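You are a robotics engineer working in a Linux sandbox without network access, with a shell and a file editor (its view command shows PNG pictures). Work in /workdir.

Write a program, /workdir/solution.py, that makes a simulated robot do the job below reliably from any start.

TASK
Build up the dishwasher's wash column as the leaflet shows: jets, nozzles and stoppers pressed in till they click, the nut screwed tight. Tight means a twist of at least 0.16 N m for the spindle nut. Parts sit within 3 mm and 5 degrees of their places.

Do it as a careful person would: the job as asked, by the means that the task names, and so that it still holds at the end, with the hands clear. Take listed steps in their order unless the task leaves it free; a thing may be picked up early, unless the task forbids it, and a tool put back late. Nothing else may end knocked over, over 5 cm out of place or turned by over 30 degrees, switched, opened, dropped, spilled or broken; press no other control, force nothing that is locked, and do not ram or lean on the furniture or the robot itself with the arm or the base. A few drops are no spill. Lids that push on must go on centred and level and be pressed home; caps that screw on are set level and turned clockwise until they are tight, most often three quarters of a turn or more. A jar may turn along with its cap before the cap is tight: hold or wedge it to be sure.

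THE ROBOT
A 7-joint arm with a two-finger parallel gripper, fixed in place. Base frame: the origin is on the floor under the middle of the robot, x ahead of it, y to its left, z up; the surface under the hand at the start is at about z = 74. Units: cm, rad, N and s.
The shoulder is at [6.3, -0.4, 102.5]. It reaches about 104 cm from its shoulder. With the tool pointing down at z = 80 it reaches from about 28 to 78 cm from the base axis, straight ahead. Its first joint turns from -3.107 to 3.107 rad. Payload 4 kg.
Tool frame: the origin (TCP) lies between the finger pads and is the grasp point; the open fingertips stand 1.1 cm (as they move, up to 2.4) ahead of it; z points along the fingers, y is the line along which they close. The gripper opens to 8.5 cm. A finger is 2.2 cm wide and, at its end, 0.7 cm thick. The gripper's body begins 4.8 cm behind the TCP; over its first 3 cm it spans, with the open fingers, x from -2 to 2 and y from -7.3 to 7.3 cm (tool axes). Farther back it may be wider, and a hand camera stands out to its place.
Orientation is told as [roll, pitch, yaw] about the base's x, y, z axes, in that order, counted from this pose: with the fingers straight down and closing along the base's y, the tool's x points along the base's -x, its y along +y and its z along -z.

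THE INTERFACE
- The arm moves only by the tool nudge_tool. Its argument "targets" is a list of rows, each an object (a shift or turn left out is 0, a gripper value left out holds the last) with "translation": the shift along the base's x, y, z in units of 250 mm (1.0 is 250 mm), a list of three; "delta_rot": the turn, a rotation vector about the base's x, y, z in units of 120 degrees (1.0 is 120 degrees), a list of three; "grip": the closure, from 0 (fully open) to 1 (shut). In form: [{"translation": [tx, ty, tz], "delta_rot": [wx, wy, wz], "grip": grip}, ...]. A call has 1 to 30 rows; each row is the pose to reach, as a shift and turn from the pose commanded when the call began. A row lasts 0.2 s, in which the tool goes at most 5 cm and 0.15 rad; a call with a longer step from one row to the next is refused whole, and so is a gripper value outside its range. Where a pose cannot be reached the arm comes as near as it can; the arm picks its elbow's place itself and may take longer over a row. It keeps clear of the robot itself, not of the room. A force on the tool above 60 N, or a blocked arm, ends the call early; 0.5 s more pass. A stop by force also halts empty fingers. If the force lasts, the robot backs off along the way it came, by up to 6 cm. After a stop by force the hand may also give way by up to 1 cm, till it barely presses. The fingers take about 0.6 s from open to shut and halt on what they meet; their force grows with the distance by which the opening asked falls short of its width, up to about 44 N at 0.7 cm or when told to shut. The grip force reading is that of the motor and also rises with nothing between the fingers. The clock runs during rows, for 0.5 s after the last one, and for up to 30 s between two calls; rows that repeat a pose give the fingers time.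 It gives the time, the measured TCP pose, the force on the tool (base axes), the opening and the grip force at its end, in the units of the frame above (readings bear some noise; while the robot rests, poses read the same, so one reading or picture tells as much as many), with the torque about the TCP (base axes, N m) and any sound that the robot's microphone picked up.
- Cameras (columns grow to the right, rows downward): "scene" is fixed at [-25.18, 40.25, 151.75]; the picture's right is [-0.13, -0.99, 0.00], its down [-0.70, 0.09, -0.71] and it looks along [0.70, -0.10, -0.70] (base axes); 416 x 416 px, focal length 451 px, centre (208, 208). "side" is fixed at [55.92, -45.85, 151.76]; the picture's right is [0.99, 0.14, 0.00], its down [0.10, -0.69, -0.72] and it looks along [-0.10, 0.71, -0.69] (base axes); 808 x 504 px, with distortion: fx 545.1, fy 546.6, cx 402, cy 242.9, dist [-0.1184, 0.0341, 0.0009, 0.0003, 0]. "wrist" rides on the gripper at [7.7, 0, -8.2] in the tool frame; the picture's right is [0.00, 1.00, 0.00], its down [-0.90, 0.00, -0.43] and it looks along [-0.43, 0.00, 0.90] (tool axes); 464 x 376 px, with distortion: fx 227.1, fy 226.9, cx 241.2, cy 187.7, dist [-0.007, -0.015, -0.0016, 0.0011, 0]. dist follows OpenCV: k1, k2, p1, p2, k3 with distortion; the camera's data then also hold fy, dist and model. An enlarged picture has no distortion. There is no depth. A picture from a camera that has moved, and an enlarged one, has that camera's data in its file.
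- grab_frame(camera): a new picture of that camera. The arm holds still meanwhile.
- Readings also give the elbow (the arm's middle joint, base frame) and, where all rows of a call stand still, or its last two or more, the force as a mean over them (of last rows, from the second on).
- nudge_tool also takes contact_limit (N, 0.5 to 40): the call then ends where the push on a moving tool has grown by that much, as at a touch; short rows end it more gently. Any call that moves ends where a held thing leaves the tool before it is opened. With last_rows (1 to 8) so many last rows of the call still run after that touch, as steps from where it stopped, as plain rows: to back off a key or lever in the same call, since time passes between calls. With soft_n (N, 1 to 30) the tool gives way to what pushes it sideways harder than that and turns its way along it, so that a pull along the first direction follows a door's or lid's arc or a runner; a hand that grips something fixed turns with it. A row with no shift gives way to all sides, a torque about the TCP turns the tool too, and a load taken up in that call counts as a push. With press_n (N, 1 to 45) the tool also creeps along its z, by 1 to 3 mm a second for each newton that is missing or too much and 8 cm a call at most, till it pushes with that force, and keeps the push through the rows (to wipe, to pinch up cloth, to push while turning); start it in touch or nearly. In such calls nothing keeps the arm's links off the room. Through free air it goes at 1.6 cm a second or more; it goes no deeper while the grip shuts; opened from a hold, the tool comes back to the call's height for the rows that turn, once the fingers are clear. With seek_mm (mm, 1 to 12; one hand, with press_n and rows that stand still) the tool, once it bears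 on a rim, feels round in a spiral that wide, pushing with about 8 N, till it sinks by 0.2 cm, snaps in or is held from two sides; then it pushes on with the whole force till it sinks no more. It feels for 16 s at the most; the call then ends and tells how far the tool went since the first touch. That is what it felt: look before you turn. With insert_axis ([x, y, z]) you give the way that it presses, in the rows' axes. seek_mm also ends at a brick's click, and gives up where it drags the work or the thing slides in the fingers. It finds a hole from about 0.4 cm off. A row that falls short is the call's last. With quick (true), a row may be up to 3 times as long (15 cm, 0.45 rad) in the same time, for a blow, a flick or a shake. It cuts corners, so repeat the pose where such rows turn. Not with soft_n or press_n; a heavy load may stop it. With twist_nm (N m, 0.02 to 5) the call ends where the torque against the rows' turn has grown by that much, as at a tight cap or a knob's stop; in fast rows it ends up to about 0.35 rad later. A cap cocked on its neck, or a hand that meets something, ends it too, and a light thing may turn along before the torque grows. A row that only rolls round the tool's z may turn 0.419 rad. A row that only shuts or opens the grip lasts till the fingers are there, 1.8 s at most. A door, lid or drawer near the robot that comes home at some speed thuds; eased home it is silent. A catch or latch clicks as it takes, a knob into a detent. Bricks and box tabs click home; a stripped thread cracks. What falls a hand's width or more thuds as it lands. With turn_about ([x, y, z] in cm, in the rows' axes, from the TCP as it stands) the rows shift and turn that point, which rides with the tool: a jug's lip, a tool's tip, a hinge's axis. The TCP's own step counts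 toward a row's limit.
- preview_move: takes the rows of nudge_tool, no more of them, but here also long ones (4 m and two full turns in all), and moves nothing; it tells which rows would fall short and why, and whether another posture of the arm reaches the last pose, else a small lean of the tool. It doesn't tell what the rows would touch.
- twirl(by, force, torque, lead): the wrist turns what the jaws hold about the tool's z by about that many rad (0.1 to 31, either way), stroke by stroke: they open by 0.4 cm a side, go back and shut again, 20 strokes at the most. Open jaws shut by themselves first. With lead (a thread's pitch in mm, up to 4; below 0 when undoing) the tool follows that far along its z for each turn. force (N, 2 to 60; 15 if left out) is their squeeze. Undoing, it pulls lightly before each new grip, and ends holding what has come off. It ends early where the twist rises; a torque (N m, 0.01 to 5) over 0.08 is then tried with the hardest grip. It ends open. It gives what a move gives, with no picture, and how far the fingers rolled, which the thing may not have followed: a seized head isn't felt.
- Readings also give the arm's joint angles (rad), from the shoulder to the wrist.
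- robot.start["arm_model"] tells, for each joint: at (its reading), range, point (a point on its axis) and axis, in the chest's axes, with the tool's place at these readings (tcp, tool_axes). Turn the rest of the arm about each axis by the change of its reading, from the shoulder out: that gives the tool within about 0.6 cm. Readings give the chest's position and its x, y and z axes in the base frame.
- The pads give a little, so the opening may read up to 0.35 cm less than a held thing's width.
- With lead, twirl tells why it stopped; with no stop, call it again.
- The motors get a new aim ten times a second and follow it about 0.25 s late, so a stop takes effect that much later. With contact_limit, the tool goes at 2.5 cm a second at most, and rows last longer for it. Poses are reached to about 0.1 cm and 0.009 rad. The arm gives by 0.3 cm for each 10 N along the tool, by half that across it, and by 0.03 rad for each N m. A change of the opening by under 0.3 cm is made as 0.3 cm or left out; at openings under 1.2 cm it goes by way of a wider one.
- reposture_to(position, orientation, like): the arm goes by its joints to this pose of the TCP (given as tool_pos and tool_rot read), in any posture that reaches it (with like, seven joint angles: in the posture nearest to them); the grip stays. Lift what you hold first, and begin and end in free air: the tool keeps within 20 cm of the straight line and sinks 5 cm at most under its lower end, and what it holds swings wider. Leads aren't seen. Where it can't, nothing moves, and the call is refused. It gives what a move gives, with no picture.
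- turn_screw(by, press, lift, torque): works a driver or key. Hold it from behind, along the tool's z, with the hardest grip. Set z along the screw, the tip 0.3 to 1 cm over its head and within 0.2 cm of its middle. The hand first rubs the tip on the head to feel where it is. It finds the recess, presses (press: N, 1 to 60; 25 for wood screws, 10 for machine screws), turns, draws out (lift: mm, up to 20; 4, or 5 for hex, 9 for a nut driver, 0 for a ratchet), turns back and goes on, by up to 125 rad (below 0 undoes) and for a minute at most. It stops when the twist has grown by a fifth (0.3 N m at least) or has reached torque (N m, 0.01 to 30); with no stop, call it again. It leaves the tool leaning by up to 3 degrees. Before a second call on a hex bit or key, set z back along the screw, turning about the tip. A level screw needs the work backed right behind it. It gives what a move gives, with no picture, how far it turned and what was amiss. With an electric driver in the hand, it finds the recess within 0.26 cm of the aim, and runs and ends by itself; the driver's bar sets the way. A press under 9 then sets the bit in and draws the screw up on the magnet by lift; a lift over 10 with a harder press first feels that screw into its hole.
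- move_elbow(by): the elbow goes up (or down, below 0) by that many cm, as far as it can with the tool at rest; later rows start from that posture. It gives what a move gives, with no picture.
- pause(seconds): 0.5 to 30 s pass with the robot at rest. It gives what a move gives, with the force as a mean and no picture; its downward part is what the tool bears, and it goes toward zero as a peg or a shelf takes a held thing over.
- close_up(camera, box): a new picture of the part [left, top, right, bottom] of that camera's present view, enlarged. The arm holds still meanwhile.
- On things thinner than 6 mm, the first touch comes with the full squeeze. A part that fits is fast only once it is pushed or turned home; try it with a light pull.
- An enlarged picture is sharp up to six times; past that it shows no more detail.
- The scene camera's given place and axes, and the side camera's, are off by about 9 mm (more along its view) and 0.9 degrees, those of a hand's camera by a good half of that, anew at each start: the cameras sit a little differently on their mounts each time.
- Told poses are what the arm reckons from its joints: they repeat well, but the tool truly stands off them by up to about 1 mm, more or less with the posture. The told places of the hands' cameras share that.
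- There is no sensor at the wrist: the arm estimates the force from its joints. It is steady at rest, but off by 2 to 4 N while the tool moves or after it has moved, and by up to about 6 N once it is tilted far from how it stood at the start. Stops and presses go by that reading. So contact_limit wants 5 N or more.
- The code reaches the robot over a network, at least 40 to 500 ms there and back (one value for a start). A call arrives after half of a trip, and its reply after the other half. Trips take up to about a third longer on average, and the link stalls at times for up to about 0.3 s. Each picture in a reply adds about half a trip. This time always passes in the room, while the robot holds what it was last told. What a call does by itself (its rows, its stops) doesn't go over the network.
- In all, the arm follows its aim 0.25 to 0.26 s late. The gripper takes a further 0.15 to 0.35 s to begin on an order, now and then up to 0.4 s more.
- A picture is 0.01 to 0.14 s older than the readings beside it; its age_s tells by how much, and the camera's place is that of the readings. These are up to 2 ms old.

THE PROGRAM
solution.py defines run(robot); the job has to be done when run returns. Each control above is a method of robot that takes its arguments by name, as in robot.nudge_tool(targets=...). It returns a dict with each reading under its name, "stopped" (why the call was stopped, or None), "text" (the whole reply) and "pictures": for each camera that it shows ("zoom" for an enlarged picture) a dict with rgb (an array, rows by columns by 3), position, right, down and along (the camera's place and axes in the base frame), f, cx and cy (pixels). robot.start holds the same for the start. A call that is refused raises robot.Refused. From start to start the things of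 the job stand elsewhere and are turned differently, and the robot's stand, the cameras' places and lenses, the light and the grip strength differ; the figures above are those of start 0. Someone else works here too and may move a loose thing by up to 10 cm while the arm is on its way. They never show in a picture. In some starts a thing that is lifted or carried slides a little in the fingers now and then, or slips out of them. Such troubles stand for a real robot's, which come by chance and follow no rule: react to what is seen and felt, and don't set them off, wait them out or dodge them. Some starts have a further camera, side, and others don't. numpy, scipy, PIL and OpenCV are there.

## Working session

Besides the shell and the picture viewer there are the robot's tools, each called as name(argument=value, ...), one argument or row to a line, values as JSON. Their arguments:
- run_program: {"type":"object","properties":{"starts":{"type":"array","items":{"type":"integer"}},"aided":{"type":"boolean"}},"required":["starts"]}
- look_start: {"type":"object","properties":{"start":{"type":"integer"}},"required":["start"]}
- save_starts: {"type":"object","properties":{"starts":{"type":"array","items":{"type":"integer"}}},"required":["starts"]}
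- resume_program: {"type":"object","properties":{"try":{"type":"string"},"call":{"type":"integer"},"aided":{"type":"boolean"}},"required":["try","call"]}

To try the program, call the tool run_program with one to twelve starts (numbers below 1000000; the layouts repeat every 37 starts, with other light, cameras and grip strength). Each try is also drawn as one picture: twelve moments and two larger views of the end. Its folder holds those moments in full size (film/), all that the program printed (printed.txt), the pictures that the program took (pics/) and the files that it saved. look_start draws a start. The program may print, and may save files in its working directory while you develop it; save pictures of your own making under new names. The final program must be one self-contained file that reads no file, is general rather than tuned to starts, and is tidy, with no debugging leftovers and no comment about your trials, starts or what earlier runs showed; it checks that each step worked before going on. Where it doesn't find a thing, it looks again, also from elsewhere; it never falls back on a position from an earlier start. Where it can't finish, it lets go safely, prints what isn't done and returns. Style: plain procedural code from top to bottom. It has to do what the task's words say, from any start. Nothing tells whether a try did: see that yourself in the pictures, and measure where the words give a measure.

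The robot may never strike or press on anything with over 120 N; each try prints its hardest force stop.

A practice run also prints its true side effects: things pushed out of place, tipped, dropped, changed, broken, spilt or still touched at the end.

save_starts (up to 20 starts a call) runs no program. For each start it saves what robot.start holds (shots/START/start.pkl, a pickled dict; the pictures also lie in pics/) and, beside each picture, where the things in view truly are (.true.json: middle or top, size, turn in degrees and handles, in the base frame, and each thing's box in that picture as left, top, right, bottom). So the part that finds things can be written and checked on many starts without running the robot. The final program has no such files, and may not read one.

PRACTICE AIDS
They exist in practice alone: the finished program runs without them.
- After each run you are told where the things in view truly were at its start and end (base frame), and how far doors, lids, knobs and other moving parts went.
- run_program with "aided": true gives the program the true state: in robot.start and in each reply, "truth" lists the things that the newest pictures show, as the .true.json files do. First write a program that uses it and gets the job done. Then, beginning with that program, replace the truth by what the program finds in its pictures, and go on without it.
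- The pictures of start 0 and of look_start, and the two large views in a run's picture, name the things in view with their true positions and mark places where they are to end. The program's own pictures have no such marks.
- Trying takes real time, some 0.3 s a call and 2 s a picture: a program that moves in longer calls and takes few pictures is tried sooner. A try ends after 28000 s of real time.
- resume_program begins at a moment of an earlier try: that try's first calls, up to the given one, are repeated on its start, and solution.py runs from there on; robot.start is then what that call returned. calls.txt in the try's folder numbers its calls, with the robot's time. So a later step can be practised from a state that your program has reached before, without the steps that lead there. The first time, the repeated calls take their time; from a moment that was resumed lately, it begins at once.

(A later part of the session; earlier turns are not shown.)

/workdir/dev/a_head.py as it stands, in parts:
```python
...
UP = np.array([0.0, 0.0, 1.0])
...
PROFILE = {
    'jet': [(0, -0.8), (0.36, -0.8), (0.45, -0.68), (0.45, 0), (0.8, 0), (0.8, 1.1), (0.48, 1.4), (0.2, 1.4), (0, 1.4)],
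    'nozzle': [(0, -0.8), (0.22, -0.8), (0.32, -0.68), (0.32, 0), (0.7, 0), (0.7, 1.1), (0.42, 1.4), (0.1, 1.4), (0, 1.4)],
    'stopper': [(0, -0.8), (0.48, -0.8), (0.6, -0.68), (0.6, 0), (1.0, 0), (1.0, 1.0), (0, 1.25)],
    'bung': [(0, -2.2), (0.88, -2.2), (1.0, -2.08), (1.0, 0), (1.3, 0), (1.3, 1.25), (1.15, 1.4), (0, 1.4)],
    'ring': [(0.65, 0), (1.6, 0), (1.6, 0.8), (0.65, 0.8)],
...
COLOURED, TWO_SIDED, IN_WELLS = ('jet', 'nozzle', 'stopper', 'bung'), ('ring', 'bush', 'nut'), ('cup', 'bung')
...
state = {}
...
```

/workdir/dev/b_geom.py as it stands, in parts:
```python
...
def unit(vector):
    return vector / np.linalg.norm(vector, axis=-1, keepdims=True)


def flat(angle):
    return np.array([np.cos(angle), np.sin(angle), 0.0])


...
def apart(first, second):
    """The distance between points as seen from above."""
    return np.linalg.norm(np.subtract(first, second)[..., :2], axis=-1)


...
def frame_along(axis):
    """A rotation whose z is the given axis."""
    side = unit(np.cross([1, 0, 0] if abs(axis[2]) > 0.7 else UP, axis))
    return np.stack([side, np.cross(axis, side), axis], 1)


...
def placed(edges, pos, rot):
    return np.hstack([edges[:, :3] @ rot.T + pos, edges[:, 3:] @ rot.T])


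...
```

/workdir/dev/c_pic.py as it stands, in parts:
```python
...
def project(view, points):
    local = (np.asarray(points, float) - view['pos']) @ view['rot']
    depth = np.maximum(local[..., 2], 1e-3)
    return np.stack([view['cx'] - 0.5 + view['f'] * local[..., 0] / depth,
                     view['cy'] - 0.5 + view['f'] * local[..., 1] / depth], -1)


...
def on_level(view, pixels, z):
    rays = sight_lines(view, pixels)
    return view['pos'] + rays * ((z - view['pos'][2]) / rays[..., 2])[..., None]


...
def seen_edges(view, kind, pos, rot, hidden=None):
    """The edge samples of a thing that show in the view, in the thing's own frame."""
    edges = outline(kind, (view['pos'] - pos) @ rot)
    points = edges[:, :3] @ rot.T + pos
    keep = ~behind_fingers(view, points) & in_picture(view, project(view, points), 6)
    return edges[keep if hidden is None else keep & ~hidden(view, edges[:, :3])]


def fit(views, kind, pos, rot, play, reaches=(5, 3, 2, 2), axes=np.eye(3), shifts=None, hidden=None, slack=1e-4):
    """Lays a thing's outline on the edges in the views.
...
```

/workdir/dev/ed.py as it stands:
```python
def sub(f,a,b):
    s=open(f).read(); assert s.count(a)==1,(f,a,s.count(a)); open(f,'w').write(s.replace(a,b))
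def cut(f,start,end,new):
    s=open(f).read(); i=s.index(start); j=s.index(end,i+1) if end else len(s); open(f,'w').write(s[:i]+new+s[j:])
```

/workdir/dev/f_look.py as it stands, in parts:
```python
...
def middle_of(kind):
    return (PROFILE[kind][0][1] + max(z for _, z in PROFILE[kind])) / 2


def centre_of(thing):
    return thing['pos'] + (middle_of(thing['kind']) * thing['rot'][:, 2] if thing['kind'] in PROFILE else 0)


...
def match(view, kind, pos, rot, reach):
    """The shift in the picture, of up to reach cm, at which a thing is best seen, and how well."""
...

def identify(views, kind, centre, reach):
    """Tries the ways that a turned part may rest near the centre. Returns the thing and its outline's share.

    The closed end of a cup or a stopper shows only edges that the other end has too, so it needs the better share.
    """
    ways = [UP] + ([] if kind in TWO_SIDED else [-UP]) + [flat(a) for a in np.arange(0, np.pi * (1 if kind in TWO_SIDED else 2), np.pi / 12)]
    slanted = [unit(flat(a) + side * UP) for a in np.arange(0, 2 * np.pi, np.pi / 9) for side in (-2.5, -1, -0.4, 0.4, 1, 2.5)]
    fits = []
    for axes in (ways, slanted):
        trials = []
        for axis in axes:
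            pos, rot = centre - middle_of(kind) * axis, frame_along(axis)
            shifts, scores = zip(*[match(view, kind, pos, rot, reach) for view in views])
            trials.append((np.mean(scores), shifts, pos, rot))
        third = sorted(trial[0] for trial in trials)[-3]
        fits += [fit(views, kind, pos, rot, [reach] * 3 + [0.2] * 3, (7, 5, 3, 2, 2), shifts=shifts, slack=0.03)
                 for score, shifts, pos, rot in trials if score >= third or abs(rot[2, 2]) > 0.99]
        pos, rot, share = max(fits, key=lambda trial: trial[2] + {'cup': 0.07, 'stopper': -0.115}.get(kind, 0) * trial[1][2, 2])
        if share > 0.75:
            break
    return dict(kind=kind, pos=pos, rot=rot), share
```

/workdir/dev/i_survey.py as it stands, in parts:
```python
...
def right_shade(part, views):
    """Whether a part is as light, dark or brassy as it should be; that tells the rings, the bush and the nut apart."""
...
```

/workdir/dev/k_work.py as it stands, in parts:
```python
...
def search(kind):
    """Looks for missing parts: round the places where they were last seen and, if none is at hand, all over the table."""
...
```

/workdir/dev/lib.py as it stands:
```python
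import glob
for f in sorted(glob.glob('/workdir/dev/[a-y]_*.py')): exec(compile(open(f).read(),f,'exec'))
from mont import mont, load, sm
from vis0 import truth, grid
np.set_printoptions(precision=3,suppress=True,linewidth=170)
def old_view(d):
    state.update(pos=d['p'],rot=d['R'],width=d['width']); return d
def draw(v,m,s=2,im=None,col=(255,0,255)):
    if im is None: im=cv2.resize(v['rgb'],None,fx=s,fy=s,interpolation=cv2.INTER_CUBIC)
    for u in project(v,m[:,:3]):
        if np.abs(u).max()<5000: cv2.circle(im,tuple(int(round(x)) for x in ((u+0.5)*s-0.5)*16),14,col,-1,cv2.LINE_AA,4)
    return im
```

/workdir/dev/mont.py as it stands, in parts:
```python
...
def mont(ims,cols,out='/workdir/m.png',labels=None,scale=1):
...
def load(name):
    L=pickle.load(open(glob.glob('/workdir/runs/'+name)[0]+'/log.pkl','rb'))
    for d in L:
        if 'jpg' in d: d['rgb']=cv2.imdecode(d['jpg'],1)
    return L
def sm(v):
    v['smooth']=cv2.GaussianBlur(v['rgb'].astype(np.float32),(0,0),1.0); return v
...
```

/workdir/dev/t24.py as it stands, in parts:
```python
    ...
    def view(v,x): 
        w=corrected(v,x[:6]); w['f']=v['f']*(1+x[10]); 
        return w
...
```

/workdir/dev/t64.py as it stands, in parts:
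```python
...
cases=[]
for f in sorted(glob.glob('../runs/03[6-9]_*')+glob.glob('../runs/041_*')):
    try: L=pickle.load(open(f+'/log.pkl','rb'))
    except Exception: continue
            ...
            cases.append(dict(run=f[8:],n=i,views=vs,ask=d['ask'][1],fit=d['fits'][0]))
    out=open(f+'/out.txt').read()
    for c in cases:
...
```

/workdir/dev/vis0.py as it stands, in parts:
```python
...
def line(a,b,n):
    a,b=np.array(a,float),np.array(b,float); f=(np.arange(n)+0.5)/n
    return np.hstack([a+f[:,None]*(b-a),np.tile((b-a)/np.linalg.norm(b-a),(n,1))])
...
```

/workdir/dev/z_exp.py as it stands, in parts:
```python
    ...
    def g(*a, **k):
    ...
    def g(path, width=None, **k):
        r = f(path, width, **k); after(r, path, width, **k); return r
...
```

View /workdir/m.png

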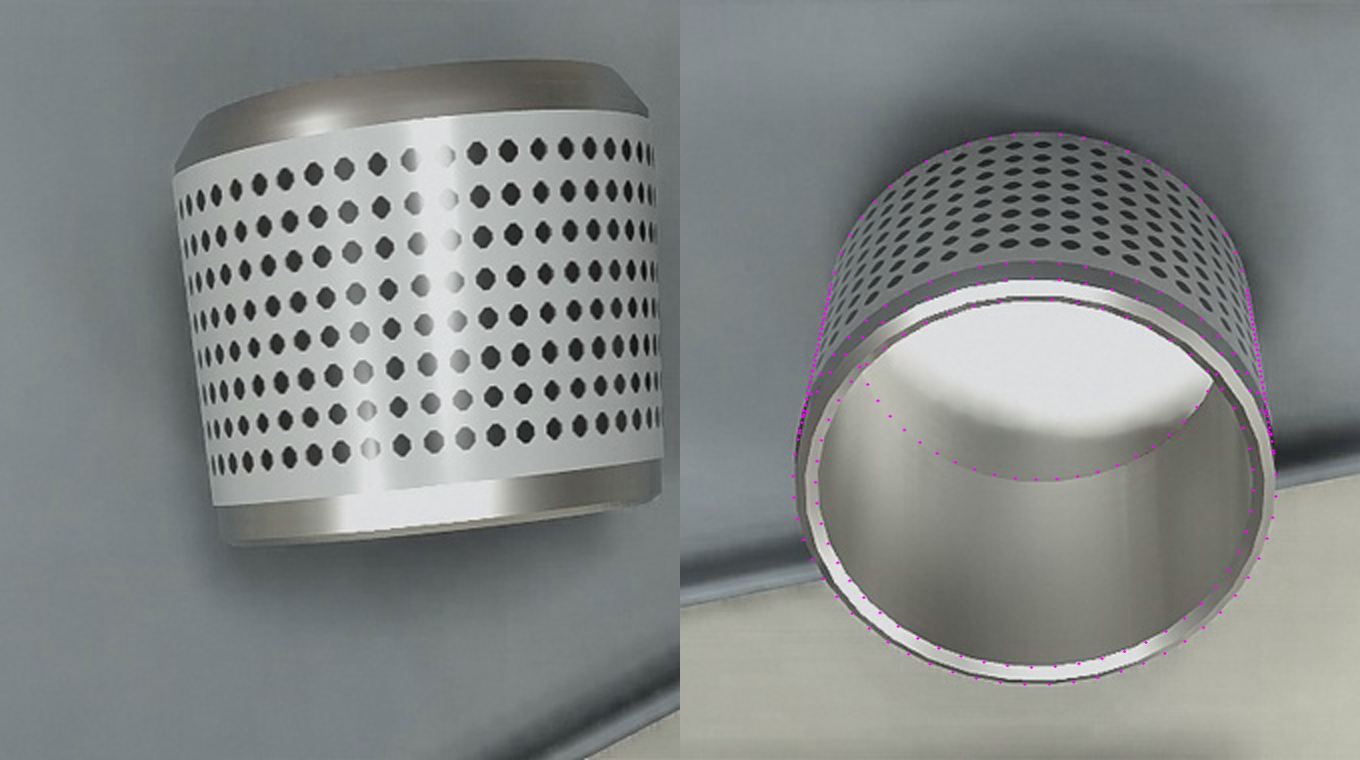

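```bash
cd /workdir/dev; nproc; cat > t65.py <<'EOF'
from lib import *
import pickle,sys
from multiprocessing import Pool
cv2.setNumThreads(1)
C=pickle.load(open('/tmp/cups.pkl','rb'))
def undot(im,n):
    out=[]
    for a in np.arange(8)*np.pi/8:
        k=np.zeros((2*n+1,2*n+1),np.uint8); d=np.int32(np.round(n*flat(a)[:2]))
        cv2.line(k,(n-d).tolist(),(n+d).tolist(),1)
        out.append(cv2.morphologyEx(im,cv2.MORPH_CLOSE,k))
    return np.min(out,0)
def views(c,dot):
    V=[]
    for v in c['views']:
        v=dict(v); v['rgb']=cv2.imdecode(v['jpg'],1); sm(v)
        if dot: v['smooth']=undot(v['smooth'],int(dot*v['f']/np.linalg.norm(c['ask']-v['pos'])))
        V.append(v)
    return V
def setp(p):
    PROFILE['cup']=p; state.pop(('section','cup'),None)
def prof(rb=1.9,zc=0.4,zs=3.05,zr=3.32,ri=1.95,zf=0.28,ro=2.15,zi=3.32): return [(0,0),(rb,0),(ro,zc),(ro,zs),(ro,zr),(2.05,3.4),(ri,zi),(ri,zf),(0,zf)]
def one(a):
    i,p,dot=a; c=C[i]; setp(p); V=views(c,dot); k,pos,rot=c['fit']
    cen=pos+1.7*rot[:,2]; ax=rot[:,2]*(1 if rot[2,2]>-0.9 else -1)
    return [fit(V,'cup',cen-1.7*s*ax,frame_along(s*ax),[1.8]*3+[0.2]*3,(7,5,3,2,2),shifts=[match(v,'cup',cen-1.7*s*ax,frame_along(s*ax),0.6)[0] for v in V],slack=0.03)[2] for s in (1,-1)]
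good=[i for i,c in enumerate(C) if c['share']>0.52]
lying=[i for i,c in enumerate(C) if c['run']=='041_start20' and c['n'] in (86,89,98)]
if __name__=='__main__':
    old=list(PROFILE['cup'])
    with Pool(4) as P:
        for name,p,dot in [('old',old,0),('old dot',old,0.18),('new',prof(),0),('new dot',prof(),0.18),('new dot.25',prof(),0.25)]:
            R=np.array(P.map(one,[(i,p,dot) for i in good[::2]+lying])); G=R[:-3]
            print(name,'true',np.percentile(G[:,0],[0,10,50]),'flip',np.percentile(G[:,1],[50,90,100]),'margin',np.percentile(G[:,0]-G[:,1],[0,10,50]),'lying',R[-3:].ravel())
EOF
time python3 t65.py
```

```text
2
old true [0.21  0.673 0.747] flip [0.575 0.618 0.664] margin [-0.358  0.075  0.184] lying [0.441 0.273 0.339 0.309 0.329 0.404]
old dot true [0.585 0.639 0.717] flip [0.561 0.598 0.674] margin [-0.023  0.077  0.168] lying [0.384 0.296 0.301 0.272 0.349 0.354]
new true [0.035 0.657 0.74 ] flip [0.571 0.634 0.756] margin [-0.501  0.046  0.174] lying [0.424 0.343 0.287 0.301 0.386 0.375]
new dot true [0.188 0.614 0.695] flip [0.537 0.58  0.617] margin [-0.358  0.068  0.148] lying [0.334 0.284 0.249 0.233 0.327 0.349]
new dot.25 true [0.499 0.62  0.694] flip [0.528 0.584 0.632] margin [-0.057  0.051  0.153] lying [0.34  0.304 0.247 0.261 0.308 0.336]
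real	0m16.566s
user	0m30.348s
sys	0m1.782s
```

```bash
cd /workdir/dev; cat > t66.py <<'EOF'
from t65 import *
setp(prof())
ims=[]
bad=[i for i,c in enumerate(C) if c['run']=='041_start20' and c['n']==68]
for i in lying[:1]+bad:
    c=C[i]; V=views(c,0.18); k,pos,rot=c['fit']; cen=pos+1.7*rot[:,2]; ax=rot[:,2]*(1 if rot[2,2]>-0.9 else -1)
    pos,rot=cen-1.7*ax,frame_along(ax)
    sh=[match(v,'cup',pos,rot,0.6) for v in V]; print(sh)
    p,r,s=fit(V,'cup',pos,rot,[1.8]*3+[0.2]*3,(7,5,3,2,2),shifts=[x[0] for x in sh],slack=0.03); print(p+1.7*r[:,2],r[:,2],s)
    for v in V:
        v=dict(v,rgb=np.uint8(v['smooth'])); ims.append(draw(v,placed(seen_edges(v,'cup',p,r),p,r),1.5))
mont(ims,2)
EOF
python3 t66.py
```

```text
[(array([-4, -2]), np.float32(0.31663874)), (array([6, 2]), np.float32(0.35536307))]
[64.957 20.186 76.495] [-0.305  0.952 -0.039] 0.33400935
[(array([-2,  2]), np.float32(0.66313684)), (array([0, 2]), np.float32(0.6047654))]
[70.905 23.917 76.25 ] [-0.008  0.002  1.   ] 0.6799552
```

View /workdir/m.png

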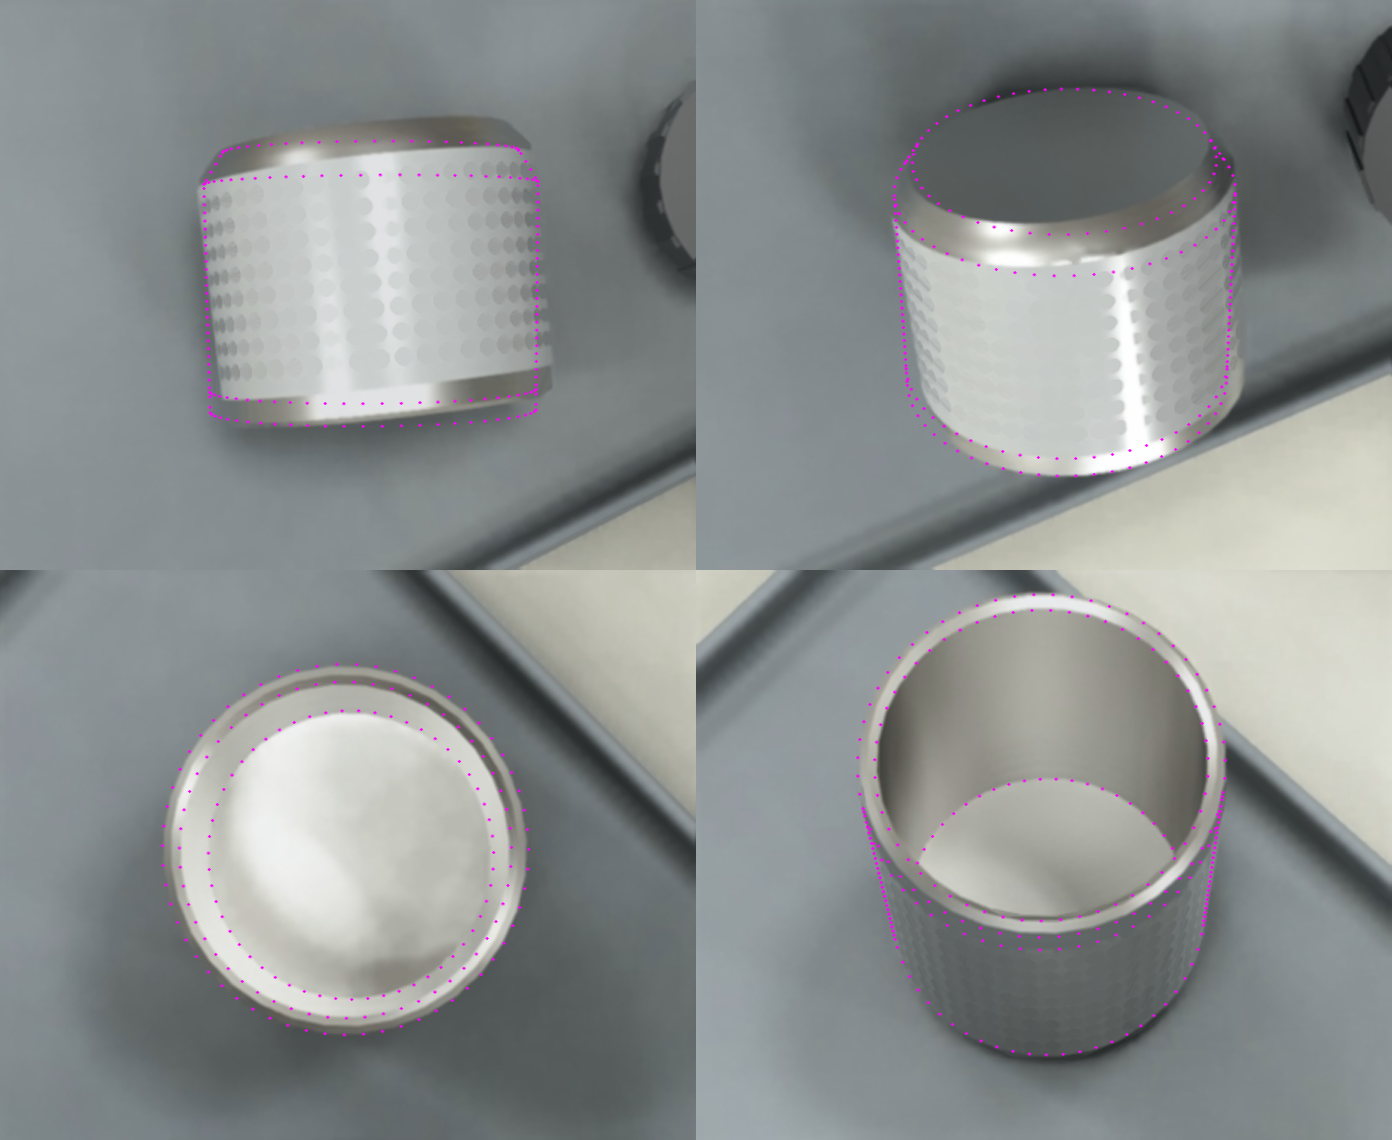

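```bash
cd /workdir/dev; cat > t67.py <<'EOF'
from t65 import *
import t65
def sviews(c,dot,s):
    V=[]
    for v in c['views']:
        v=dict(v); im=cv2.imdecode(v['jpg'],1); h,w=im.shape[:2]
        v['rgb']=cv2.resize(im,(int(w*s),int(h*s)),interpolation=cv2.INTER_AREA); k=int(w*s)/w
        v.update(f=v['f']*k,cx=v['cx']*k,cy=v['cy']*k); sm(v)
        if dot: v['smooth']=undot(v['smooth'],int(dot*v['f']/np.linalg.norm(c['ask']-v['pos'])))
        V.append(v)
    return V
import lib
fit0=lib.fit
def idn(a):
    i,p,dot,s,reaches=a; c=C[i]; setp(p); V=sviews(c,dot,s); got=[]
    def f(views,kind,pos,rot,play,r,**k):
        out=fit0(views,kind,pos,rot,play,reaches,**k); got.append(out); return out
    lib.fit=f
    part,share=identify(V,'cup',c['ask'],1.8)
    flip=max([g[2] for g in got if g[1][2,2]<-0.9],default=0); up=max([g[2] for g in got if g[1][2,2]>0.9],default=0)
    return share,part['rot'][2,2],up,flip,*part['rot'][:2,2]
false=[i for i,c in enumerate(C) if c['share']<0.45 and c['run']!='041_start20' and c['run']!='041_start27']
worst=sorted(good,key=lambda i:C[i]['share'])[:10]+good[::12]
lying=[i for i,c in enumerate(C) if c['run']=='041_start20' and c['n']>80 and apart(c['ask'],[65,20.2,0])<1.5]
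false=sorted(false,key=lambda i:-C[i]['share'])[:8]
if __name__=='__main__':
    old=list(PROFILE['cup'])
    with Pool(2) as P:
        for name,p,dot,s,re in eval(sys.argv[1]):
            R=np.array(P.map(idn,[(i,p,dot,s,re) for i in worst+lying+false])); a,b=len(worst),len(worst)+len(lying)
            print(name,dot,s,re,'\n  up',np.sort(R[:a,2])[:6],np.median(R[:a,2]).round(2),'margin',np.sort(R[:a,2]-R[:a,3])[:5],'\n  lying',R[a:b,0],np.degrees(np.arctan2(R[a:b,5],R[a:b,4])).round(),'\n  false',R[b:,0],flush=True)
EOF
time python3 t67.py "[('old',old,0,1,(7,5,3,2,2)),('old',old,0,0.6,(7,5,3,2,2)),('new',prof(),0,0.6,(7,5,3,2,2)),('new',prof(),0.18,0.6,(7,5,3,2,2)),('new',prof(),0,0.6,(10,7,5,3,2,2))]"
```

```text
old 0 1 (7, 5, 3, 2, 2) 
  up [0.233 0.508 0.545 0.568 0.597 0.628] 0.66 margin [-0.335 -0.109 -0.036 -0.036 -0.022] 
  lying [0.405 0.358 0.321 0.329 0.289 0.328 0.344 0.379 0.354 0.408] [-59. 106. -60. 118. 115. 119. -60. -61. 117. -61.] 
  false [0.301 0.392 0.407 0.225 0.333 0.176 0.333 0.361]
old 0 0.6 (7, 5, 3, 2, 2) 
  up [0.441 0.696 0.717 0.717 0.72  0.73 ] 0.76 margin [-0.31  -0.029  0.032  0.034  0.036] 
  lying [0.459 0.424 0.451 0.368 0.525 0.354 0.489 0.477 0.517 0.374] [ -74.  -96.  119.   36.  -61. -111.  117.  -75.  -61. -110.] 
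  false [0.437 0.41  0.346 0.526 0.428 0.312 0.301 0.358]
new 0 0.6 (7, 5, 3, 2, 2) 
  up [0.339 0.472 0.472 0.529 0.616 0.64 ] 0.75 margin [-0.285 -0.183 -0.169 -0.169 -0.035] 
  lying [0.501 0.455 0.472 0.414 0.508 0.412 0.481 0.483 0.519 0.401] [ 117.  -99.  119.  -60.  -61.  119.   90.  -68.  117. -149.] 
  false [0.416 0.311 0.405 0.356 0.346 0.366 0.504 0.381]
new 0.18 0.6 (7, 5, 3, 2, 2) 
  up [0.432 0.561 0.575 0.615 0.625 0.638] 0.72 margin [-0.23  -0.143 -0.049 -0.042 -0.027] 
  lying [0.409 0.445 0.375 0.44  0.478 0.369 0.398 0.435 0.546 0.346] [ -63.  -93.  119.  -61.  -61.  119.  118.  109.  116. -139.] 
  false [0.357 0.313 0.399 0.35  0.361 0.29  0.41  0.431]
new 0 0.6 (10, 7, 5, 3, 2, 2) 
  up [0.476 0.612 0.638 0.69  0.69  0.719] 0.75 margin [-0.158 -0.073 -0.046 -0.045 -0.003] 
  lying [0.511 0.469 0.511 0.436 0.509 0.346 0.448 0.407 0.515 0.377] [ 117.  -91.  119.  -61.  -61. -129.  119.  -70.  -61. -176.] 
  false [0.517 0.334 0.454 0.39  0.351 0.319 0.407 0.434]
real	1m59.484s
user	3m46.441s
sys	0m0.351s
```

```bash
cd /workdir/dev; cat > t68.py <<'EOF'
from t67 import *
setp(prof())
ims=[]
for i in lying[:1]+lying[2:4]:
    c=C[i]; V=sviews(c,0.18,1); ax=flat(np.radians(117)); cen=np.array([64.95,20.2,76.55])
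    pos,rot=cen-1.7*ax,frame_along(ax)
    sh=[match(v,'cup',pos,rot,0.6) for v in V]; print(sh)
    p,r,s=fit(V,'cup',pos,rot,[1.8]*3+[0.2]*3,(12,9,7,5,3,2,2),shifts=[x[0] for x in sh],slack=0.03); print(p+1.7*r[:,2],r[:,2],s)
    for v in V:
        v=dict(v,rgb=np.uint8(v['smooth'])); ims.append(draw(v,placed(seen_edges(v,'cup',p,r),p,r),1.25))
mont(ims[0::2]+ims[1::2],3)
EOF
python3 t68.py
```

```text
[(array([-4, 16]), np.float32(0.349862)), (array([ 8, -2]), np.float32(0.4008384))]
[64.89  20.334 76.101] [-0.397  0.918 -0.01 ] 0.43361133
[(array([-6, 26]), np.float32(0.34047282)), (array([ 4, -4]), np.float32(0.40853804))]
[64.912 20.454 75.832] [-0.403  0.915 -0.021] 0.42760605
[(array([-14,  14]), np.float32(0.3086206)), (array([6, 0]), np.float32(0.47301844))]
[64.741 20.284 76.01 ] [-0.392  0.92  -0.022] 0.3589537
```

View /workdir/m.png

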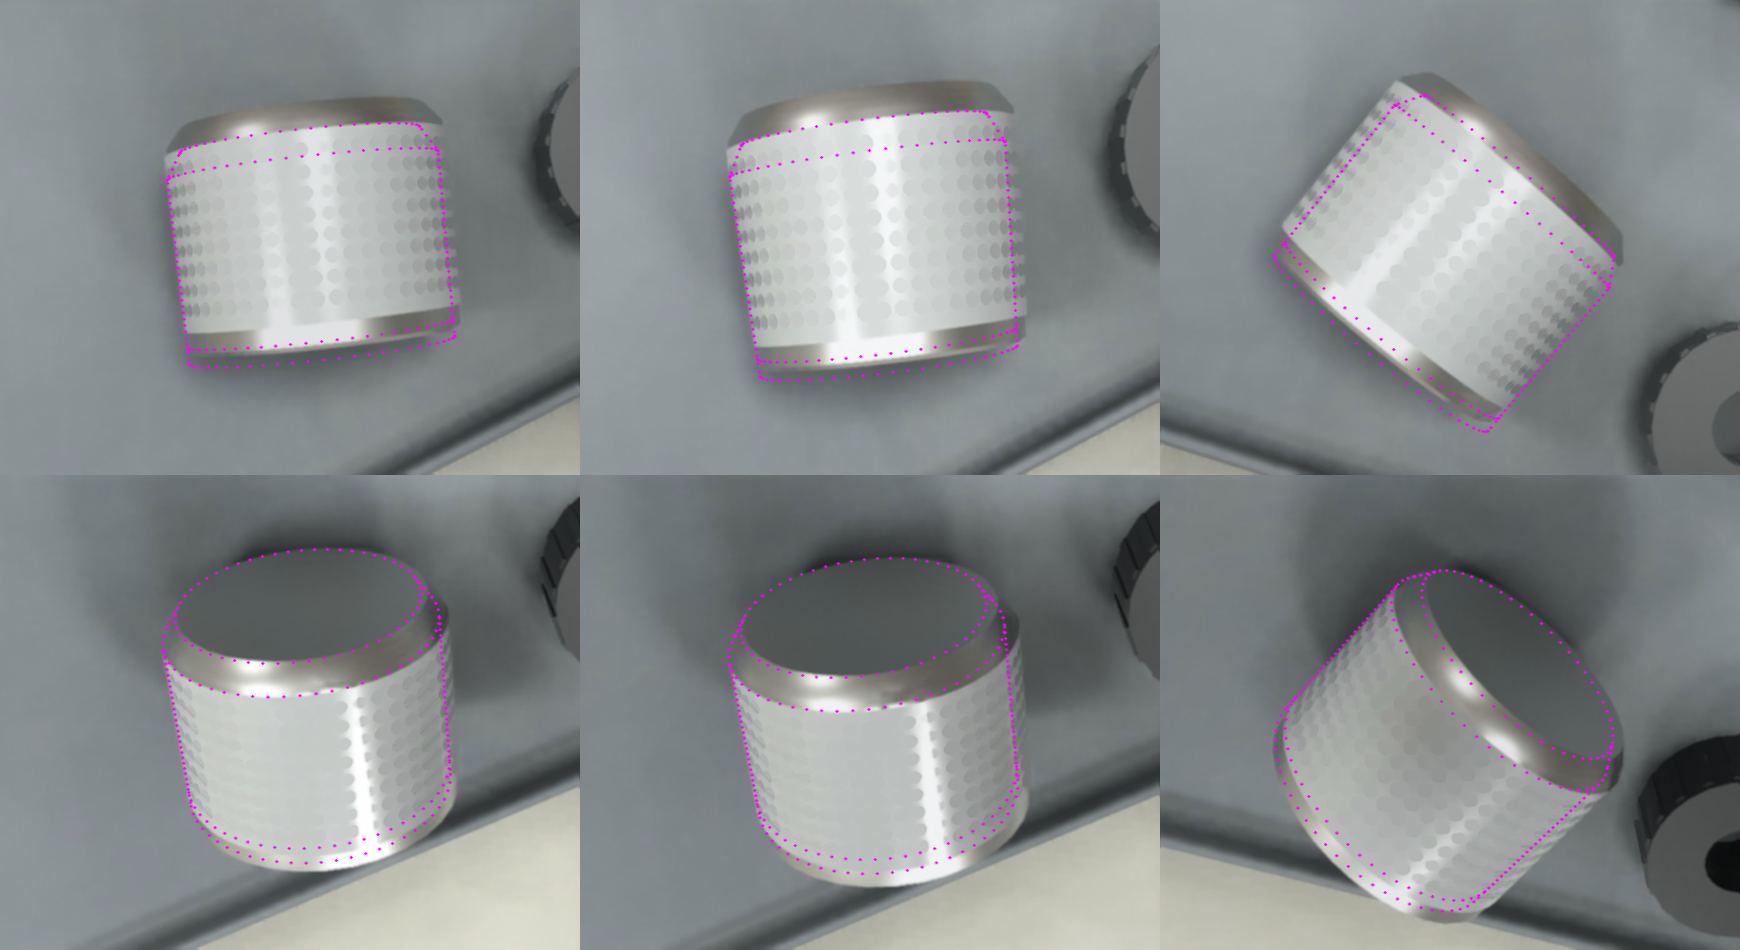

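```bash
cd /workdir/dev; cat > t69.py <<'EOF'
from t67 import *
def polished(views,kind,trial):
    pos,rot,_=trial
    starts=[pos+step*unit(pos-view['pos']) for view in views for step in (-0.6,-0.3,0.3,0.6)]
    return max([trial]+[fit0(views,kind,start,rot,[0.5]*3+[0.2]*3,(7,5,3,2,2),slack=0.03) for start in starts],key=lambda t:t[2])
def flipped(t): return t[0]+3.4*t[1][:,2],t[1]*[1,-1,-1],0.0
def idn2(a):
    i,p,dot,s,reaches=a; c=C[i]; setp(p); V=sviews(c,dot,s); got=[]
    def f(views,kind,pos,rot,play,r,**k):
        out=fit0(views,kind,pos,rot,play,reaches,**k); got.append(out); return out
    lib.fit=f
    part,share=identify(V,'cup',c['ask'],1.8)
    best=(part['pos'],part['rot'],share)
    fl=fit0(V,'cup',*flipped(best)[:2],[0.5]*3+[0.2]*3,(7,5,3,2,2),slack=0.03)
    two=[polished(V,'cup',polished(V,'cup',t)) for t in (best,fl)]; got+=two
    b=max(two,key=lambda t:t[2])
    flip=max([g[2] for g in got if g[1][2,2]<-0.9],default=0); up=max([g[2] for g in got if g[1][2,2]>0.9],default=0)
    return b[2],b[1][2,2],up,flip,*b[1][:2,2]
if __name__=='__main__':
    old=list(PROFILE['cup'])
    with Pool(2) as P:
        for name,p,dot,s,re in eval(sys.argv[1]):
            R=np.array(P.map(idn2,[(i,p,dot,s,re) for i in worst+lying+false])); a,b=len(worst),len(worst)+len(lying)
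            print(name,dot,s,re,'\n  up',np.sort(R[:a,2])[:6],np.median(R[:a,2]).round(2),'margin',np.sort(R[:a,2]-R[:a,3])[:5],'\n  lying',R[a:b,0],np.degrees(np.arctan2(R[a:b,5],R[a:b,4])).round(),'\n  false',R[b:,0],flush=True)
EOF
time python3 t69.py "[('old',old,0,1,(7,5,3,2,2)),('old',old,0,0.65,(7,5,3,2,2)),('new',prof(),0,1,(7,5,3,2,2)),('new',prof(),0,0.65,(7,5,3,2,2)),('new',prof(),0.18,0.65,(7,5,3,2,2))]"
```

```text
old 0 1 (7, 5, 3, 2, 2) 
  up [0.679 0.69  0.719 0.723 0.724 0.724] 0.76 margin [-0.009  0.023  0.029  0.035  0.036] 
  lying [0.465 0.358 0.452 0.429 0.334 0.404 0.444 0.397 0.786 0.649] [125. 106. 118. -65. 143. -63. 127. 120. 113. 114.] 
  false [0.465 0.468 0.437 0.321 0.45  0.3   0.449 0.486]
old 0 0.65 (7, 5, 3, 2, 2) 
  up [0.724 0.75  0.751 0.758 0.758 0.761] 0.79 margin [-0.019 -0.001  0.008  0.021  0.021] 
  lying [0.828 0.472 0.479 0.542 0.516 0.812 0.469 0.673 0.845 0.462] [ 113.  -93.  -57.  -63.  -60.  113.   44.  113.  113. -145.] 
  false [0.445 0.469 0.49  0.558 0.336 0.398 0.545 0.551]
new 0 1 (7, 5, 3, 2, 2) 
  up [0.574 0.574 0.61  0.637 0.68  0.691] 0.72 margin [-0.092 -0.092 -0.031 -0.017 -0.01 ] 
  lying [0.456 0.388 0.461 0.766 0.423 0.389 0.45  0.341 0.414 0.432] [-61. 106. 118. 113. -60. 152. 116. -34. 119. -63.] 
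  false [0.505 0.304 0.394 0.397 0.37  0.323 0.453 0.482]
new 0 0.65 (7, 5, 3, 2, 2) 
  up [0.714 0.719 0.728 0.728 0.759 0.765] 0.78 margin [-0.045 -0.014 -0.01  -0.004  0.004] 
  lying [0.511 0.472 0.577 0.524 0.518 0.629 0.471 0.605 0.52  0.523] [124. 103. -67. 117. 119. 114. -89. 114. -61.  51.] 
  false [0.444 0.342 0.442 0.504 0.378 0.373 0.494 0.566]
new 0.18 0.65 (7, 5, 3, 2, 2) 
  up [0.704 0.704 0.707 0.715 0.715 0.715] 0.76 margin [-0.038 -0.037 -0.025 -0.013 -0.011] 
  lying [0.804 0.467 0.581 0.498 0.488 0.353 0.538 0.547 0.81  0.452] [ 113.  -99.  114.  -61.  -61. -157.  -66.  114.  113.   14.] 
  false [0.465 0.342 0.495 0.489 0.37  0.356 0.522 0.605]
real	3m32.400s
user	6m42.189s
sys	0m0.351s
```

```bash
cd /workdir/dev; cat > t70.py <<'EOF'
from t67 import *
def ident(views,kind,centre,reach,ground,n,joint,top):
    ways=[UP,-UP]+[flat(a) for a in np.arange(n)*2*np.pi/n]
    trials=[]
    for axis in ways:
        rot=frame_along(axis); c=np.r_[centre[:2],ground+(1.7 if abs(axis[2])>0.5 else 2.15)]; pos=c-1.7*axis
        shifts,scores=zip(*[match(v,kind,pos,rot,reach) for v in views])
        if joint:
            opts=[]
            for v,sh in zip(views,shifts):
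                p=on_level(v,project(v,c)+sh,c[2])-1.7*axis
                s2,sc=zip(*[match(w,kind,p,rot,0.12) for w in views]); opts.append((np.mean(sc),s2,p,rot))
            trials.append(max(opts,key=lambda t:t[0]))
        else: trials.append((np.mean(scores),shifts,pos,rot))
    third=sorted(t[0] for t in trials)[-top]
    return [fit0(views,kind,pos,rot,[reach]*3+[0.2]*3,(7,5,3,2,2),shifts=shifts,slack=0.03) for score,shifts,pos,rot in trials if score>=third or abs(rot[2,2])>0.99]
def idn3(a):
    i,p,dot,s,n,joint,top=a; c=C[i]; setp(p); V=sviews(c,dot,s)
    z=c['fit'][1][2]+1.7*c['fit'][2][2,2]; ground=74.0 if i in good and z<75.9 else 74.4
    got=ident(V,'cup',c['ask'],1.8,ground,n,joint,top)
    b=max(got,key=lambda t:t[2])
    flip=max([g[2] for g in got if g[1][2,2]<-0.9],default=0); up=max([g[2] for g in got if g[1][2,2]>0.9],default=0)
    return b[2],b[1][2,2],up,flip,*b[1][:2,2]
if __name__=='__main__':
    old=list(PROFILE['cup'])
    with Pool(2) as P:
        for name,p,*k in eval(sys.argv[1]):
            R=np.array(P.map(idn3,[(i,p,*k) for i in worst+lying+false])); a,b=len(worst),len(worst)+len(lying)
            print(name,k,'\n  up',np.sort(R[:a,2])[:6],np.median(R[:a,2]).round(2),'margin',np.sort(R[:a,2]-R[:a,3])[:5],'\n  lying',R[a:b,0],np.degrees(np.arctan2(R[a:b,5],R[a:b,4])).round(),'\n  false',R[b:,0],flush=True)
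EOF
time python3 t70.py "[('old',old,0,1,24,0,3),('old',old,0,1,48,0,3),('old',old,0,1,48,1,3),('old',old,0,0.65,24,0,3),('old',old,0,0.65,24,1,3),('old',old,0,0.65,48,0,3),('old',old,0,0.65,48,1,3),('new',prof(),0,0.65,48,1,3)]"
```

```text
old [0, 1, 24, 0, 3] 
  up [0.095 0.175 0.45  0.491 0.656 0.656] 0.68 margin [-0.583 -0.29  -0.101 -0.067  0.016] 
  lying [0.355 0.359 0.347 0.357 0.347 0.37  0.351 0.358 0.35  0.386] [ 107. -126.  120.  119.  119.  119.  107.  -75.  118.  107.] 
  false [0.325 0.44  0.305 0.301 0.389 0.329 0.433 0.412]
old [0, 1, 48, 0, 3] 
  up [0.095 0.175 0.45  0.491 0.656 0.656] 0.68 margin [-0.583 -0.29  -0.101 -0.067  0.016] 
  lying [0.763 0.805 0.745 0.751 0.791 0.755 0.747 0.687 0.795 0.804] [113. 113. 113. 113. 113. 113. 113. 113. 113. 113.] 
  false [0.336 0.44  0.305 0.301 0.389 0.329 0.433 0.412]
old [0, 1, 48, 1, 3] 
  up [0.075 0.39  0.399 0.508 0.508 0.572] 0.69 margin [-0.508 -0.29  -0.025 -0.014 -0.014] 
  lying [0.781 0.816 0.739 0.757 0.755 0.762 0.758 0.586 0.82  0.818] [113. 113. 113. 113. 113. 113. 113. 113. 114. 113.] 
  false [0.315 0.453 0.373 0.486 0.229 0.3   0.457 0.458]
old [0, 0.65, 24, 0, 3] 
  up [0.416 0.611 0.611 0.64  0.674 0.711] 0.76 margin [-0.365 -0.094 -0.038 -0.032 -0.032] 
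  lying [0.464 0.454 0.498 0.511 0.424 0.405 0.436 0.482 0.455 0.457] [ 119.  118. -105.  117.  -62.  120.  -75. -135.  119.  107.] 
  false [0.394 0.453 0.308 0.44  0.447 0.342 0.421 0.561]
old [0, 0.65, 24, 1, 3] 
  up [0.574 0.604 0.626 0.626 0.633 0.723] 0.78 margin [-0.088 -0.037 -0.037 -0.016 -0.002] 
  lying [0.48  0.473 0.472 0.46  0.446 0.425 0.476 0.458 0.469 0.481] [118. 108. 119. 119. 119. 119. 118. 107. -61. 119.] 
  false [0.349 0.46  0.38  0.425 0.278 0.376 0.519 0.536]
old [0, 0.65, 48, 0, 3] 
  up [0.416 0.611 0.611 0.64  0.674 0.711] 0.76 margin [-0.365 -0.094 -0.038 -0.032 -0.032] 
  lying [0.83  0.574 0.784 0.774 0.809 0.773 0.795 0.594 0.696 0.846] [113. -67. 113. 113. 113. 113. 113. 113. 113. 114.] 
  false [0.394 0.453 0.308 0.44  0.245 0.342 0.421 0.561]
old [0, 0.65, 48, 1, 3] 
  up [0.574 0.604 0.626 0.626 0.633 0.723] 0.78 margin [-0.088 -0.037 -0.037 -0.016 -0.002] 
  lying [0.838 0.809 0.746 0.838 0.812 0.735 0.805 0.7   0.809 0.848] [113. 113. 113. 113. 113. 113. 113. 113. 113. 114.] 
  false [0.349 0.46  0.379 0.425 0.365 0.382 0.519 0.536]
new [0, 0.65, 48, 1, 3] 
  up [0.457 0.577 0.597 0.618 0.625 0.625] 0.73 margin [-0.26  -0.056 -0.029 -0.021 -0.004] 
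  lying [0.829 0.806 0.626 0.853 0.796 0.487 0.819 0.611 0.687 0.58 ] [113. 113. 113. 113. 113. -67. 113. 113. 113. 114.] 
  false [0.412 0.327 0.45  0.429 0.366 0.348 0.505 0.559]
real	1m58.224s
user	3m44.867s
sys	0m0.270s
```

```bash
cd /workdir/dev; cat > t71.py <<'EOF'
from t67 import *
def merit(t): return t[2]+0.07*t[1][2,2]
def ident(views,kind,centre,reach,n,steps,rounds):
    ways=[UP,-UP]+[flat(a+0.06) for a in np.arange(n)*2*np.pi/n]
    trials=[]
    for axis in ways:
        rot=frame_along(axis); pos=centre-1.7*axis
        shifts,scores=zip(*[match(v,kind,pos,rot,reach) for v in views])
        trials.append((np.mean(scores),shifts,pos,rot))
    third=sorted(t[0] for t in trials)[-3]
    fits=[fit0(views,kind,pos,rot,[reach]*3+[0.2]*3,(7,5,3,2,2),shifts=shifts,slack=0.03) for score,shifts,pos,rot in trials if score>=third or abs(rot[2,2])>0.99]
    for _ in range(rounds):
        pos,rot,share=max(fits,key=merit); c=pos+1.7*rot[:,2]
        for axis in (rot[:,2],-rot[:,2]):
            for step in steps:
                p,r=c+step*unit(c-views[-1]['pos'])-1.7*axis,frame_along(axis)
                fits.append(fit0(views,kind,p,r,[reach]*3+[0.2]*3,(7,5,3,2,2),shifts=[match(v,kind,p,r,0.2)[0] for v in views],slack=0.03))
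    return fits
def idn3(a):
    i,p,dot,s,*k=a; c=C[i]; setp(p); V=sviews(c,dot,s)
    got=ident(V,'cup',c['ask'],1.8,*k)
    b=max(got,key=merit)
    flip=max([g[2] for g in got if g[1][2,2]<-0.9],default=0); up=max([g[2] for g in got if g[1][2,2]>0.9],default=0)
    return b[2],b[1][2,2],up,flip,*b[1][:2,2]
if __name__=='__main__':
    old=list(PROFILE['cup'])
    with Pool(2) as P:
        for name,p,*k in eval(sys.argv[1]):
            R=np.array(P.map(idn3,[(i,p,*k) for i in worst+lying+false])); a,b=len(worst),len(worst)+len(lying)
            print(name,k,'\n  up',np.sort(R[:a,2])[:6],np.median(R[:a,2]).round(2),'margin',np.sort(R[:a,2]-R[:a,3])[:5],'\n  lying',R[a:b,0],np.degrees(np.arctan2(R[a:b,5],R[a:b,4])).round(),'\n  false',R[b:,0],flush=True)
EOF
time python3 t71.py "[('old',old,0,1,48,(-0.5,0,0.5),1),('old',old,0,1,48,(-0.5,0,0.5),2),('old',old,0,0.75,48,(-0.5,0,0.5),1),('old',old,0,0.75,48,(-0.5,0,0.5),2),('old',old,0,0.75,72,(-0.6,-0.3,0,0.3,0.6),2)]"
```

```text
old [0, 1, 48, (-0.5, 0, 0.5), 1] 
  up [0.534 0.672 0.675 0.675 0.701 0.703] 0.74 margin [-0.222  0.009  0.074  0.088  0.099] 
  lying [0.788 0.815 0.727 0.766 0.789 0.75  0.46  0.519 0.813 0.792] [113. 113. 113. 113. 113. 113. -66. 113. 113. 113.] 
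  false [0.368 0.429 0.271 0.379 0.391 0.32  0.448 0.495]
old [0, 1, 48, (-0.5, 0, 0.5), 2] 
  up [0.676 0.676 0.678 0.703 0.707 0.707] 0.75 margin [-0.049  0.009  0.087  0.092  0.095] 
  lying [0.793 0.835 0.727 0.777 0.793 0.75  0.76  0.681 0.818 0.814] [113. 113. 113. 113. 113. 113. 113. 113. 113. 113.] 
  false [0.376 0.472 0.271 0.404 0.398 0.32  0.46  0.495]
old [0, 0.75, 48, (-0.5, 0, 0.5), 1] 
  up [0.668 0.69  0.731 0.731 0.739 0.748] 0.79 margin [-0.037  0.004  0.014  0.058  0.066] 
  lying [0.78  0.533 0.749 0.795 0.801 0.528 0.78  0.564 0.825 0.677] [113. -67. 113. 113. 113. 115. 113. 114. 113. 113.] 
  false [0.415 0.457 0.515 0.395 0.302 0.33  0.475 0.419]
old [0, 0.75, 48, (-0.5, 0, 0.5), 2] 
  up [0.668 0.69  0.731 0.731 0.739 0.756] 0.79 margin [-0.037  0.004  0.014  0.058  0.066] 
  lying [0.78  0.554 0.749 0.801 0.804 0.723 0.78  0.591 0.825 0.852] [113. 114. 113. 113. 113. 113. 113. 113. 113. 114.] 
  false [0.415 0.465 0.519 0.418 0.326 0.33  0.478 0.433]
old [0, 0.75, 72, (-0.6, -0.3, 0, 0.3, 0.6), 2] 
  up [0.679 0.698 0.753 0.753 0.761 0.763] 0.8 margin [-0.027  0.012  0.018  0.065  0.085] 
  lying [0.785 0.789 0.764 0.811 0.805 0.501 0.789 0.74  0.829 0.85 ] [113. 113. 113. 113. 113. 113. 113. 114. 113. 114.] 
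  false [0.409 0.47  0.402 0.403 0.389 0.335 0.516 0.539]
real	1m36.676s
user	3m4.337s
sys	0m0.243s
```

```bash
cd /workdir/dev; cp f_look.py /tmp/f_look_old.py; python3 - <<'EOF'
from ed import *
cut('f_look.py','def identify(',None,'''def identify(views, kind, centre, reach):
    """Tries the ways that a turned part may rest near the centre. Returns the thing and its outline's share.

    The closed end of a cup or a stopper shows only edges that the other end has too, so it needs the better share.
    The outline of a grey part may catch on the wrong one of two edges, so it is also tried turned over, nearer and farther.
    """
    def sighted(middle, axis, within):
        pos, rot = middle - middle_of(kind) * axis, frame_along(axis)
        shifts, scores = zip(*[match(view, kind, pos, rot, within) for view in views])
        return np.mean(scores), shifts, pos, rot

    def best_of(trials):
        fits.extend(fit(views, kind, pos, rot, [reach] * 3 + [0.2] * 3, (7, 5, 3, 2, 2), shifts=shifts, slack=0.03) for _, shifts, pos, rot in trials)
        pos, rot, share = max(fits, key=lambda trial: trial[2] + {'cup': 0.07, 'stopper': -0.115}.get(kind, 0) * trial[1][2, 2])
        return dict(kind=kind, pos=pos, rot=rot), share

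    sides, fits = [1] if kind in TWO_SIDED else [1, -1], []
    plain = [side * axis for side in sides for axis in [UP, *map(flat, np.arange(0, np.pi, np.pi / (24 if kind == 'cup' else 12)))]]
    slanted = [unit(flat(a) + rise * UP) for a in np.arange(0, 2 * np.pi, np.pi / 9) for rise in (-2.5, -1, -0.4, 0.4, 1, 2.5)]
    for axes in (plain, slanted):
        trials = sorted((sighted(centre, axis, reach) for axis in axes), key=lambda trial: -trial[0])
        part, share = best_of(trials[:3] + [trial for trial in trials[3:] if abs(trial[3][2, 2]) > 0.99])
        for _ in range(0 if kind in COLOURED or share > 0.85 else 2):
            middle, sight = centre_of(part), unit(centre_of(part) - views[-1]['pos'])
            part, share = best_of([sighted(middle + step * sight, side * part['rot'][:, 2], 0.2) for side in sides for step in (-0.5, 0, 0.5)])
        if share > 0.75:
            break
    return part, share
''')
EOF
cat > t72.py <<'EOF'
from lib import *
import pickle,re,sys
from multiprocessing import Pool
cv2.setNumThreads(1)
cases=[]
for f in sorted(glob.glob('../runs/03[789]_*')+glob.glob('../runs/041_*')):
    try: L=pickle.load(open(f+'/log.pkl','rb'))
    except Exception: continue
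    out=open(f+'/out.txt').read()
    for i,d in enumerate(L):
        k=d.get('ask',[0])[0]
        if k in sys.argv[1].split(',') and 'jpg' in L[i-1] and L[i-1]['tag']=='examine':
            m=re.search(r'identify \w+ \[.*?\] share ([\d.]+) .* #%d\n'%i,out)
            cases.append(dict(kind=k,run=f[8:],n=i,views=[L[i-1],L[i]],ask=d['ask'][1],fit=d['fits'][0],share=float(m.group(1))))
def one(i):
    c=cases[i]; V=[sm(dict(v,rgb=cv2.imdecode(v['jpg'],1))) for v in c['views']]
    p,s=identify(V,c['kind'],c['ask'],1.8)
    return s,p['rot'][2,2],right_shade(p,V),centre_of(p)[2]
if __name__=='__main__':
    idx=[i for i,c in enumerate(cases) if 0.27<c['share']<0.72]
    with Pool(2) as P: R=P.map(one,idx)
    for k in sys.argv[1].split(','):
        rows=sorted([(round(float(r[0]),2),cases[i]['share'],round(r[1],1),int(r[2]),round(r[3],1),cases[i]['run'][2:].replace('_start','/'),cases[i]['n']) for i,r in zip(idx,R) if cases[i]['kind']==k])
        print(k,len(rows)); print(' | '.join(' '.join(map(str,r)) for r in rows if 0.45<r[0]<0.72 or r[0]>=0.72 and (r[2]<0.9 or r[1]<0.5)))
EOF
time python3 t72.py cup,nut,ring,bush
```

```text
cup 79
0.46 0.32 0.0 1 76.2 9/160 165 | 0.46 0.36 0.1 1 75.8 9/160 153 | 0.46 0.45 0.1 1 75.7 7/112 89 | 0.47 0.35 -0.1 1 75.2 7/116 120 | 0.48 0.42 0.1 1 74.3 7/112 87 | 0.5 0.33 1.0 1 72.8 1/27 86 | 0.51 0.33 -0.1 1 76.5 9/160 205 | 0.54 0.33 0.1 1 76.4 7/116 130 | 0.66 0.67 1.0 1 76.1 9/160 70 | 0.67 0.67 1.0 1 75.7 1/27 93 | 0.68 0.34 -0.0 1 76.4 1/20 160 | 0.68 0.67 1.0 1 76.1 9/159 70 | 0.69 0.57 1.0 1 76.2 8/153 68 | 0.69 0.69 1.0 1 75.8 8/123 70 | 0.69 0.7 1.0 1 76.2 9/157 70 | 0.7 0.69 1.0 1 75.7 9/160 115 | 0.7 0.7 1.0 1 75.7 9/160 197 | 0.71 0.65 1.0 1 75.6 9/160 107 | 0.71 0.68 1.0 1 75.6 9/160 68 | 0.71 0.7 1.0 1 76.3 7/125 72 |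 0.71 0.71 1.0 1 76.1 8/126 68 | 0.76 0.35 -0.0 1 76.5 1/20 102 | 0.76 0.38 0.0 1 76.6 1/20 122 | 0.77 0.31 -0.0 1 76.5 1/20 91 | 0.77 0.38 0.0 1 76.6 1/20 94 | 0.79 0.36 0.0 1 76.5 1/20 98 | 0.8 0.28 -0.0 1 76.5 1/20 178 | 0.8 0.38 0.0 1 76.6 1/20 86 | 0.81 0.39 -0.0 1 76.5 1/20 212 | 0.82 0.35 0.0 1 76.5 1/20 89
nut 20
0.67 0.64 1.0 1 75.1 8/123 76 | 0.68 0.68 1.0 1 75.1 8/162 72 | 0.68 0.68 1.0 1 75.1 9/160 76 | 0.69 0.69 1.0 1 75.1 9/157 74 | 0.69 0.69 1.0 1 75.2 8/124 72 | 0.69 0.7 1.0 1 75.1 1/23 72 | 0.7 0.68 1.0 1 75.2 7/112 72 | 0.7 0.69 1.0 1 74.9 8/127 72 | 0.7 0.69 1.0 1 75.1 9/155 72 | 0.71 0.7 1.0 1 75.1 8/126 72
ring 2

bush 16
0.46 0.47 0.0 0 75.1 7/125 216 | 0.47 0.41 0.4 0 75.2 7/125 170 | 0.49 0.46 0.0 0 75.1 7/125 246 | 0.5 0.36 0.0 0 75.1 7/125 208 | 0.5 0.48 0.0 0 73.6 7/125 206 | 0.5 0.5 -0.1 1 75.4 7/125 258 | 0.51 0.38 0.0 0 75.1 7/125 168 | 0.52 0.5 0.5 0 75.7 7/125 176 | 0.66 0.64 -0.1 0 76.8 7/125 254
real	2m12.828s
user	4m4.472s
sys	0m0.691s
```

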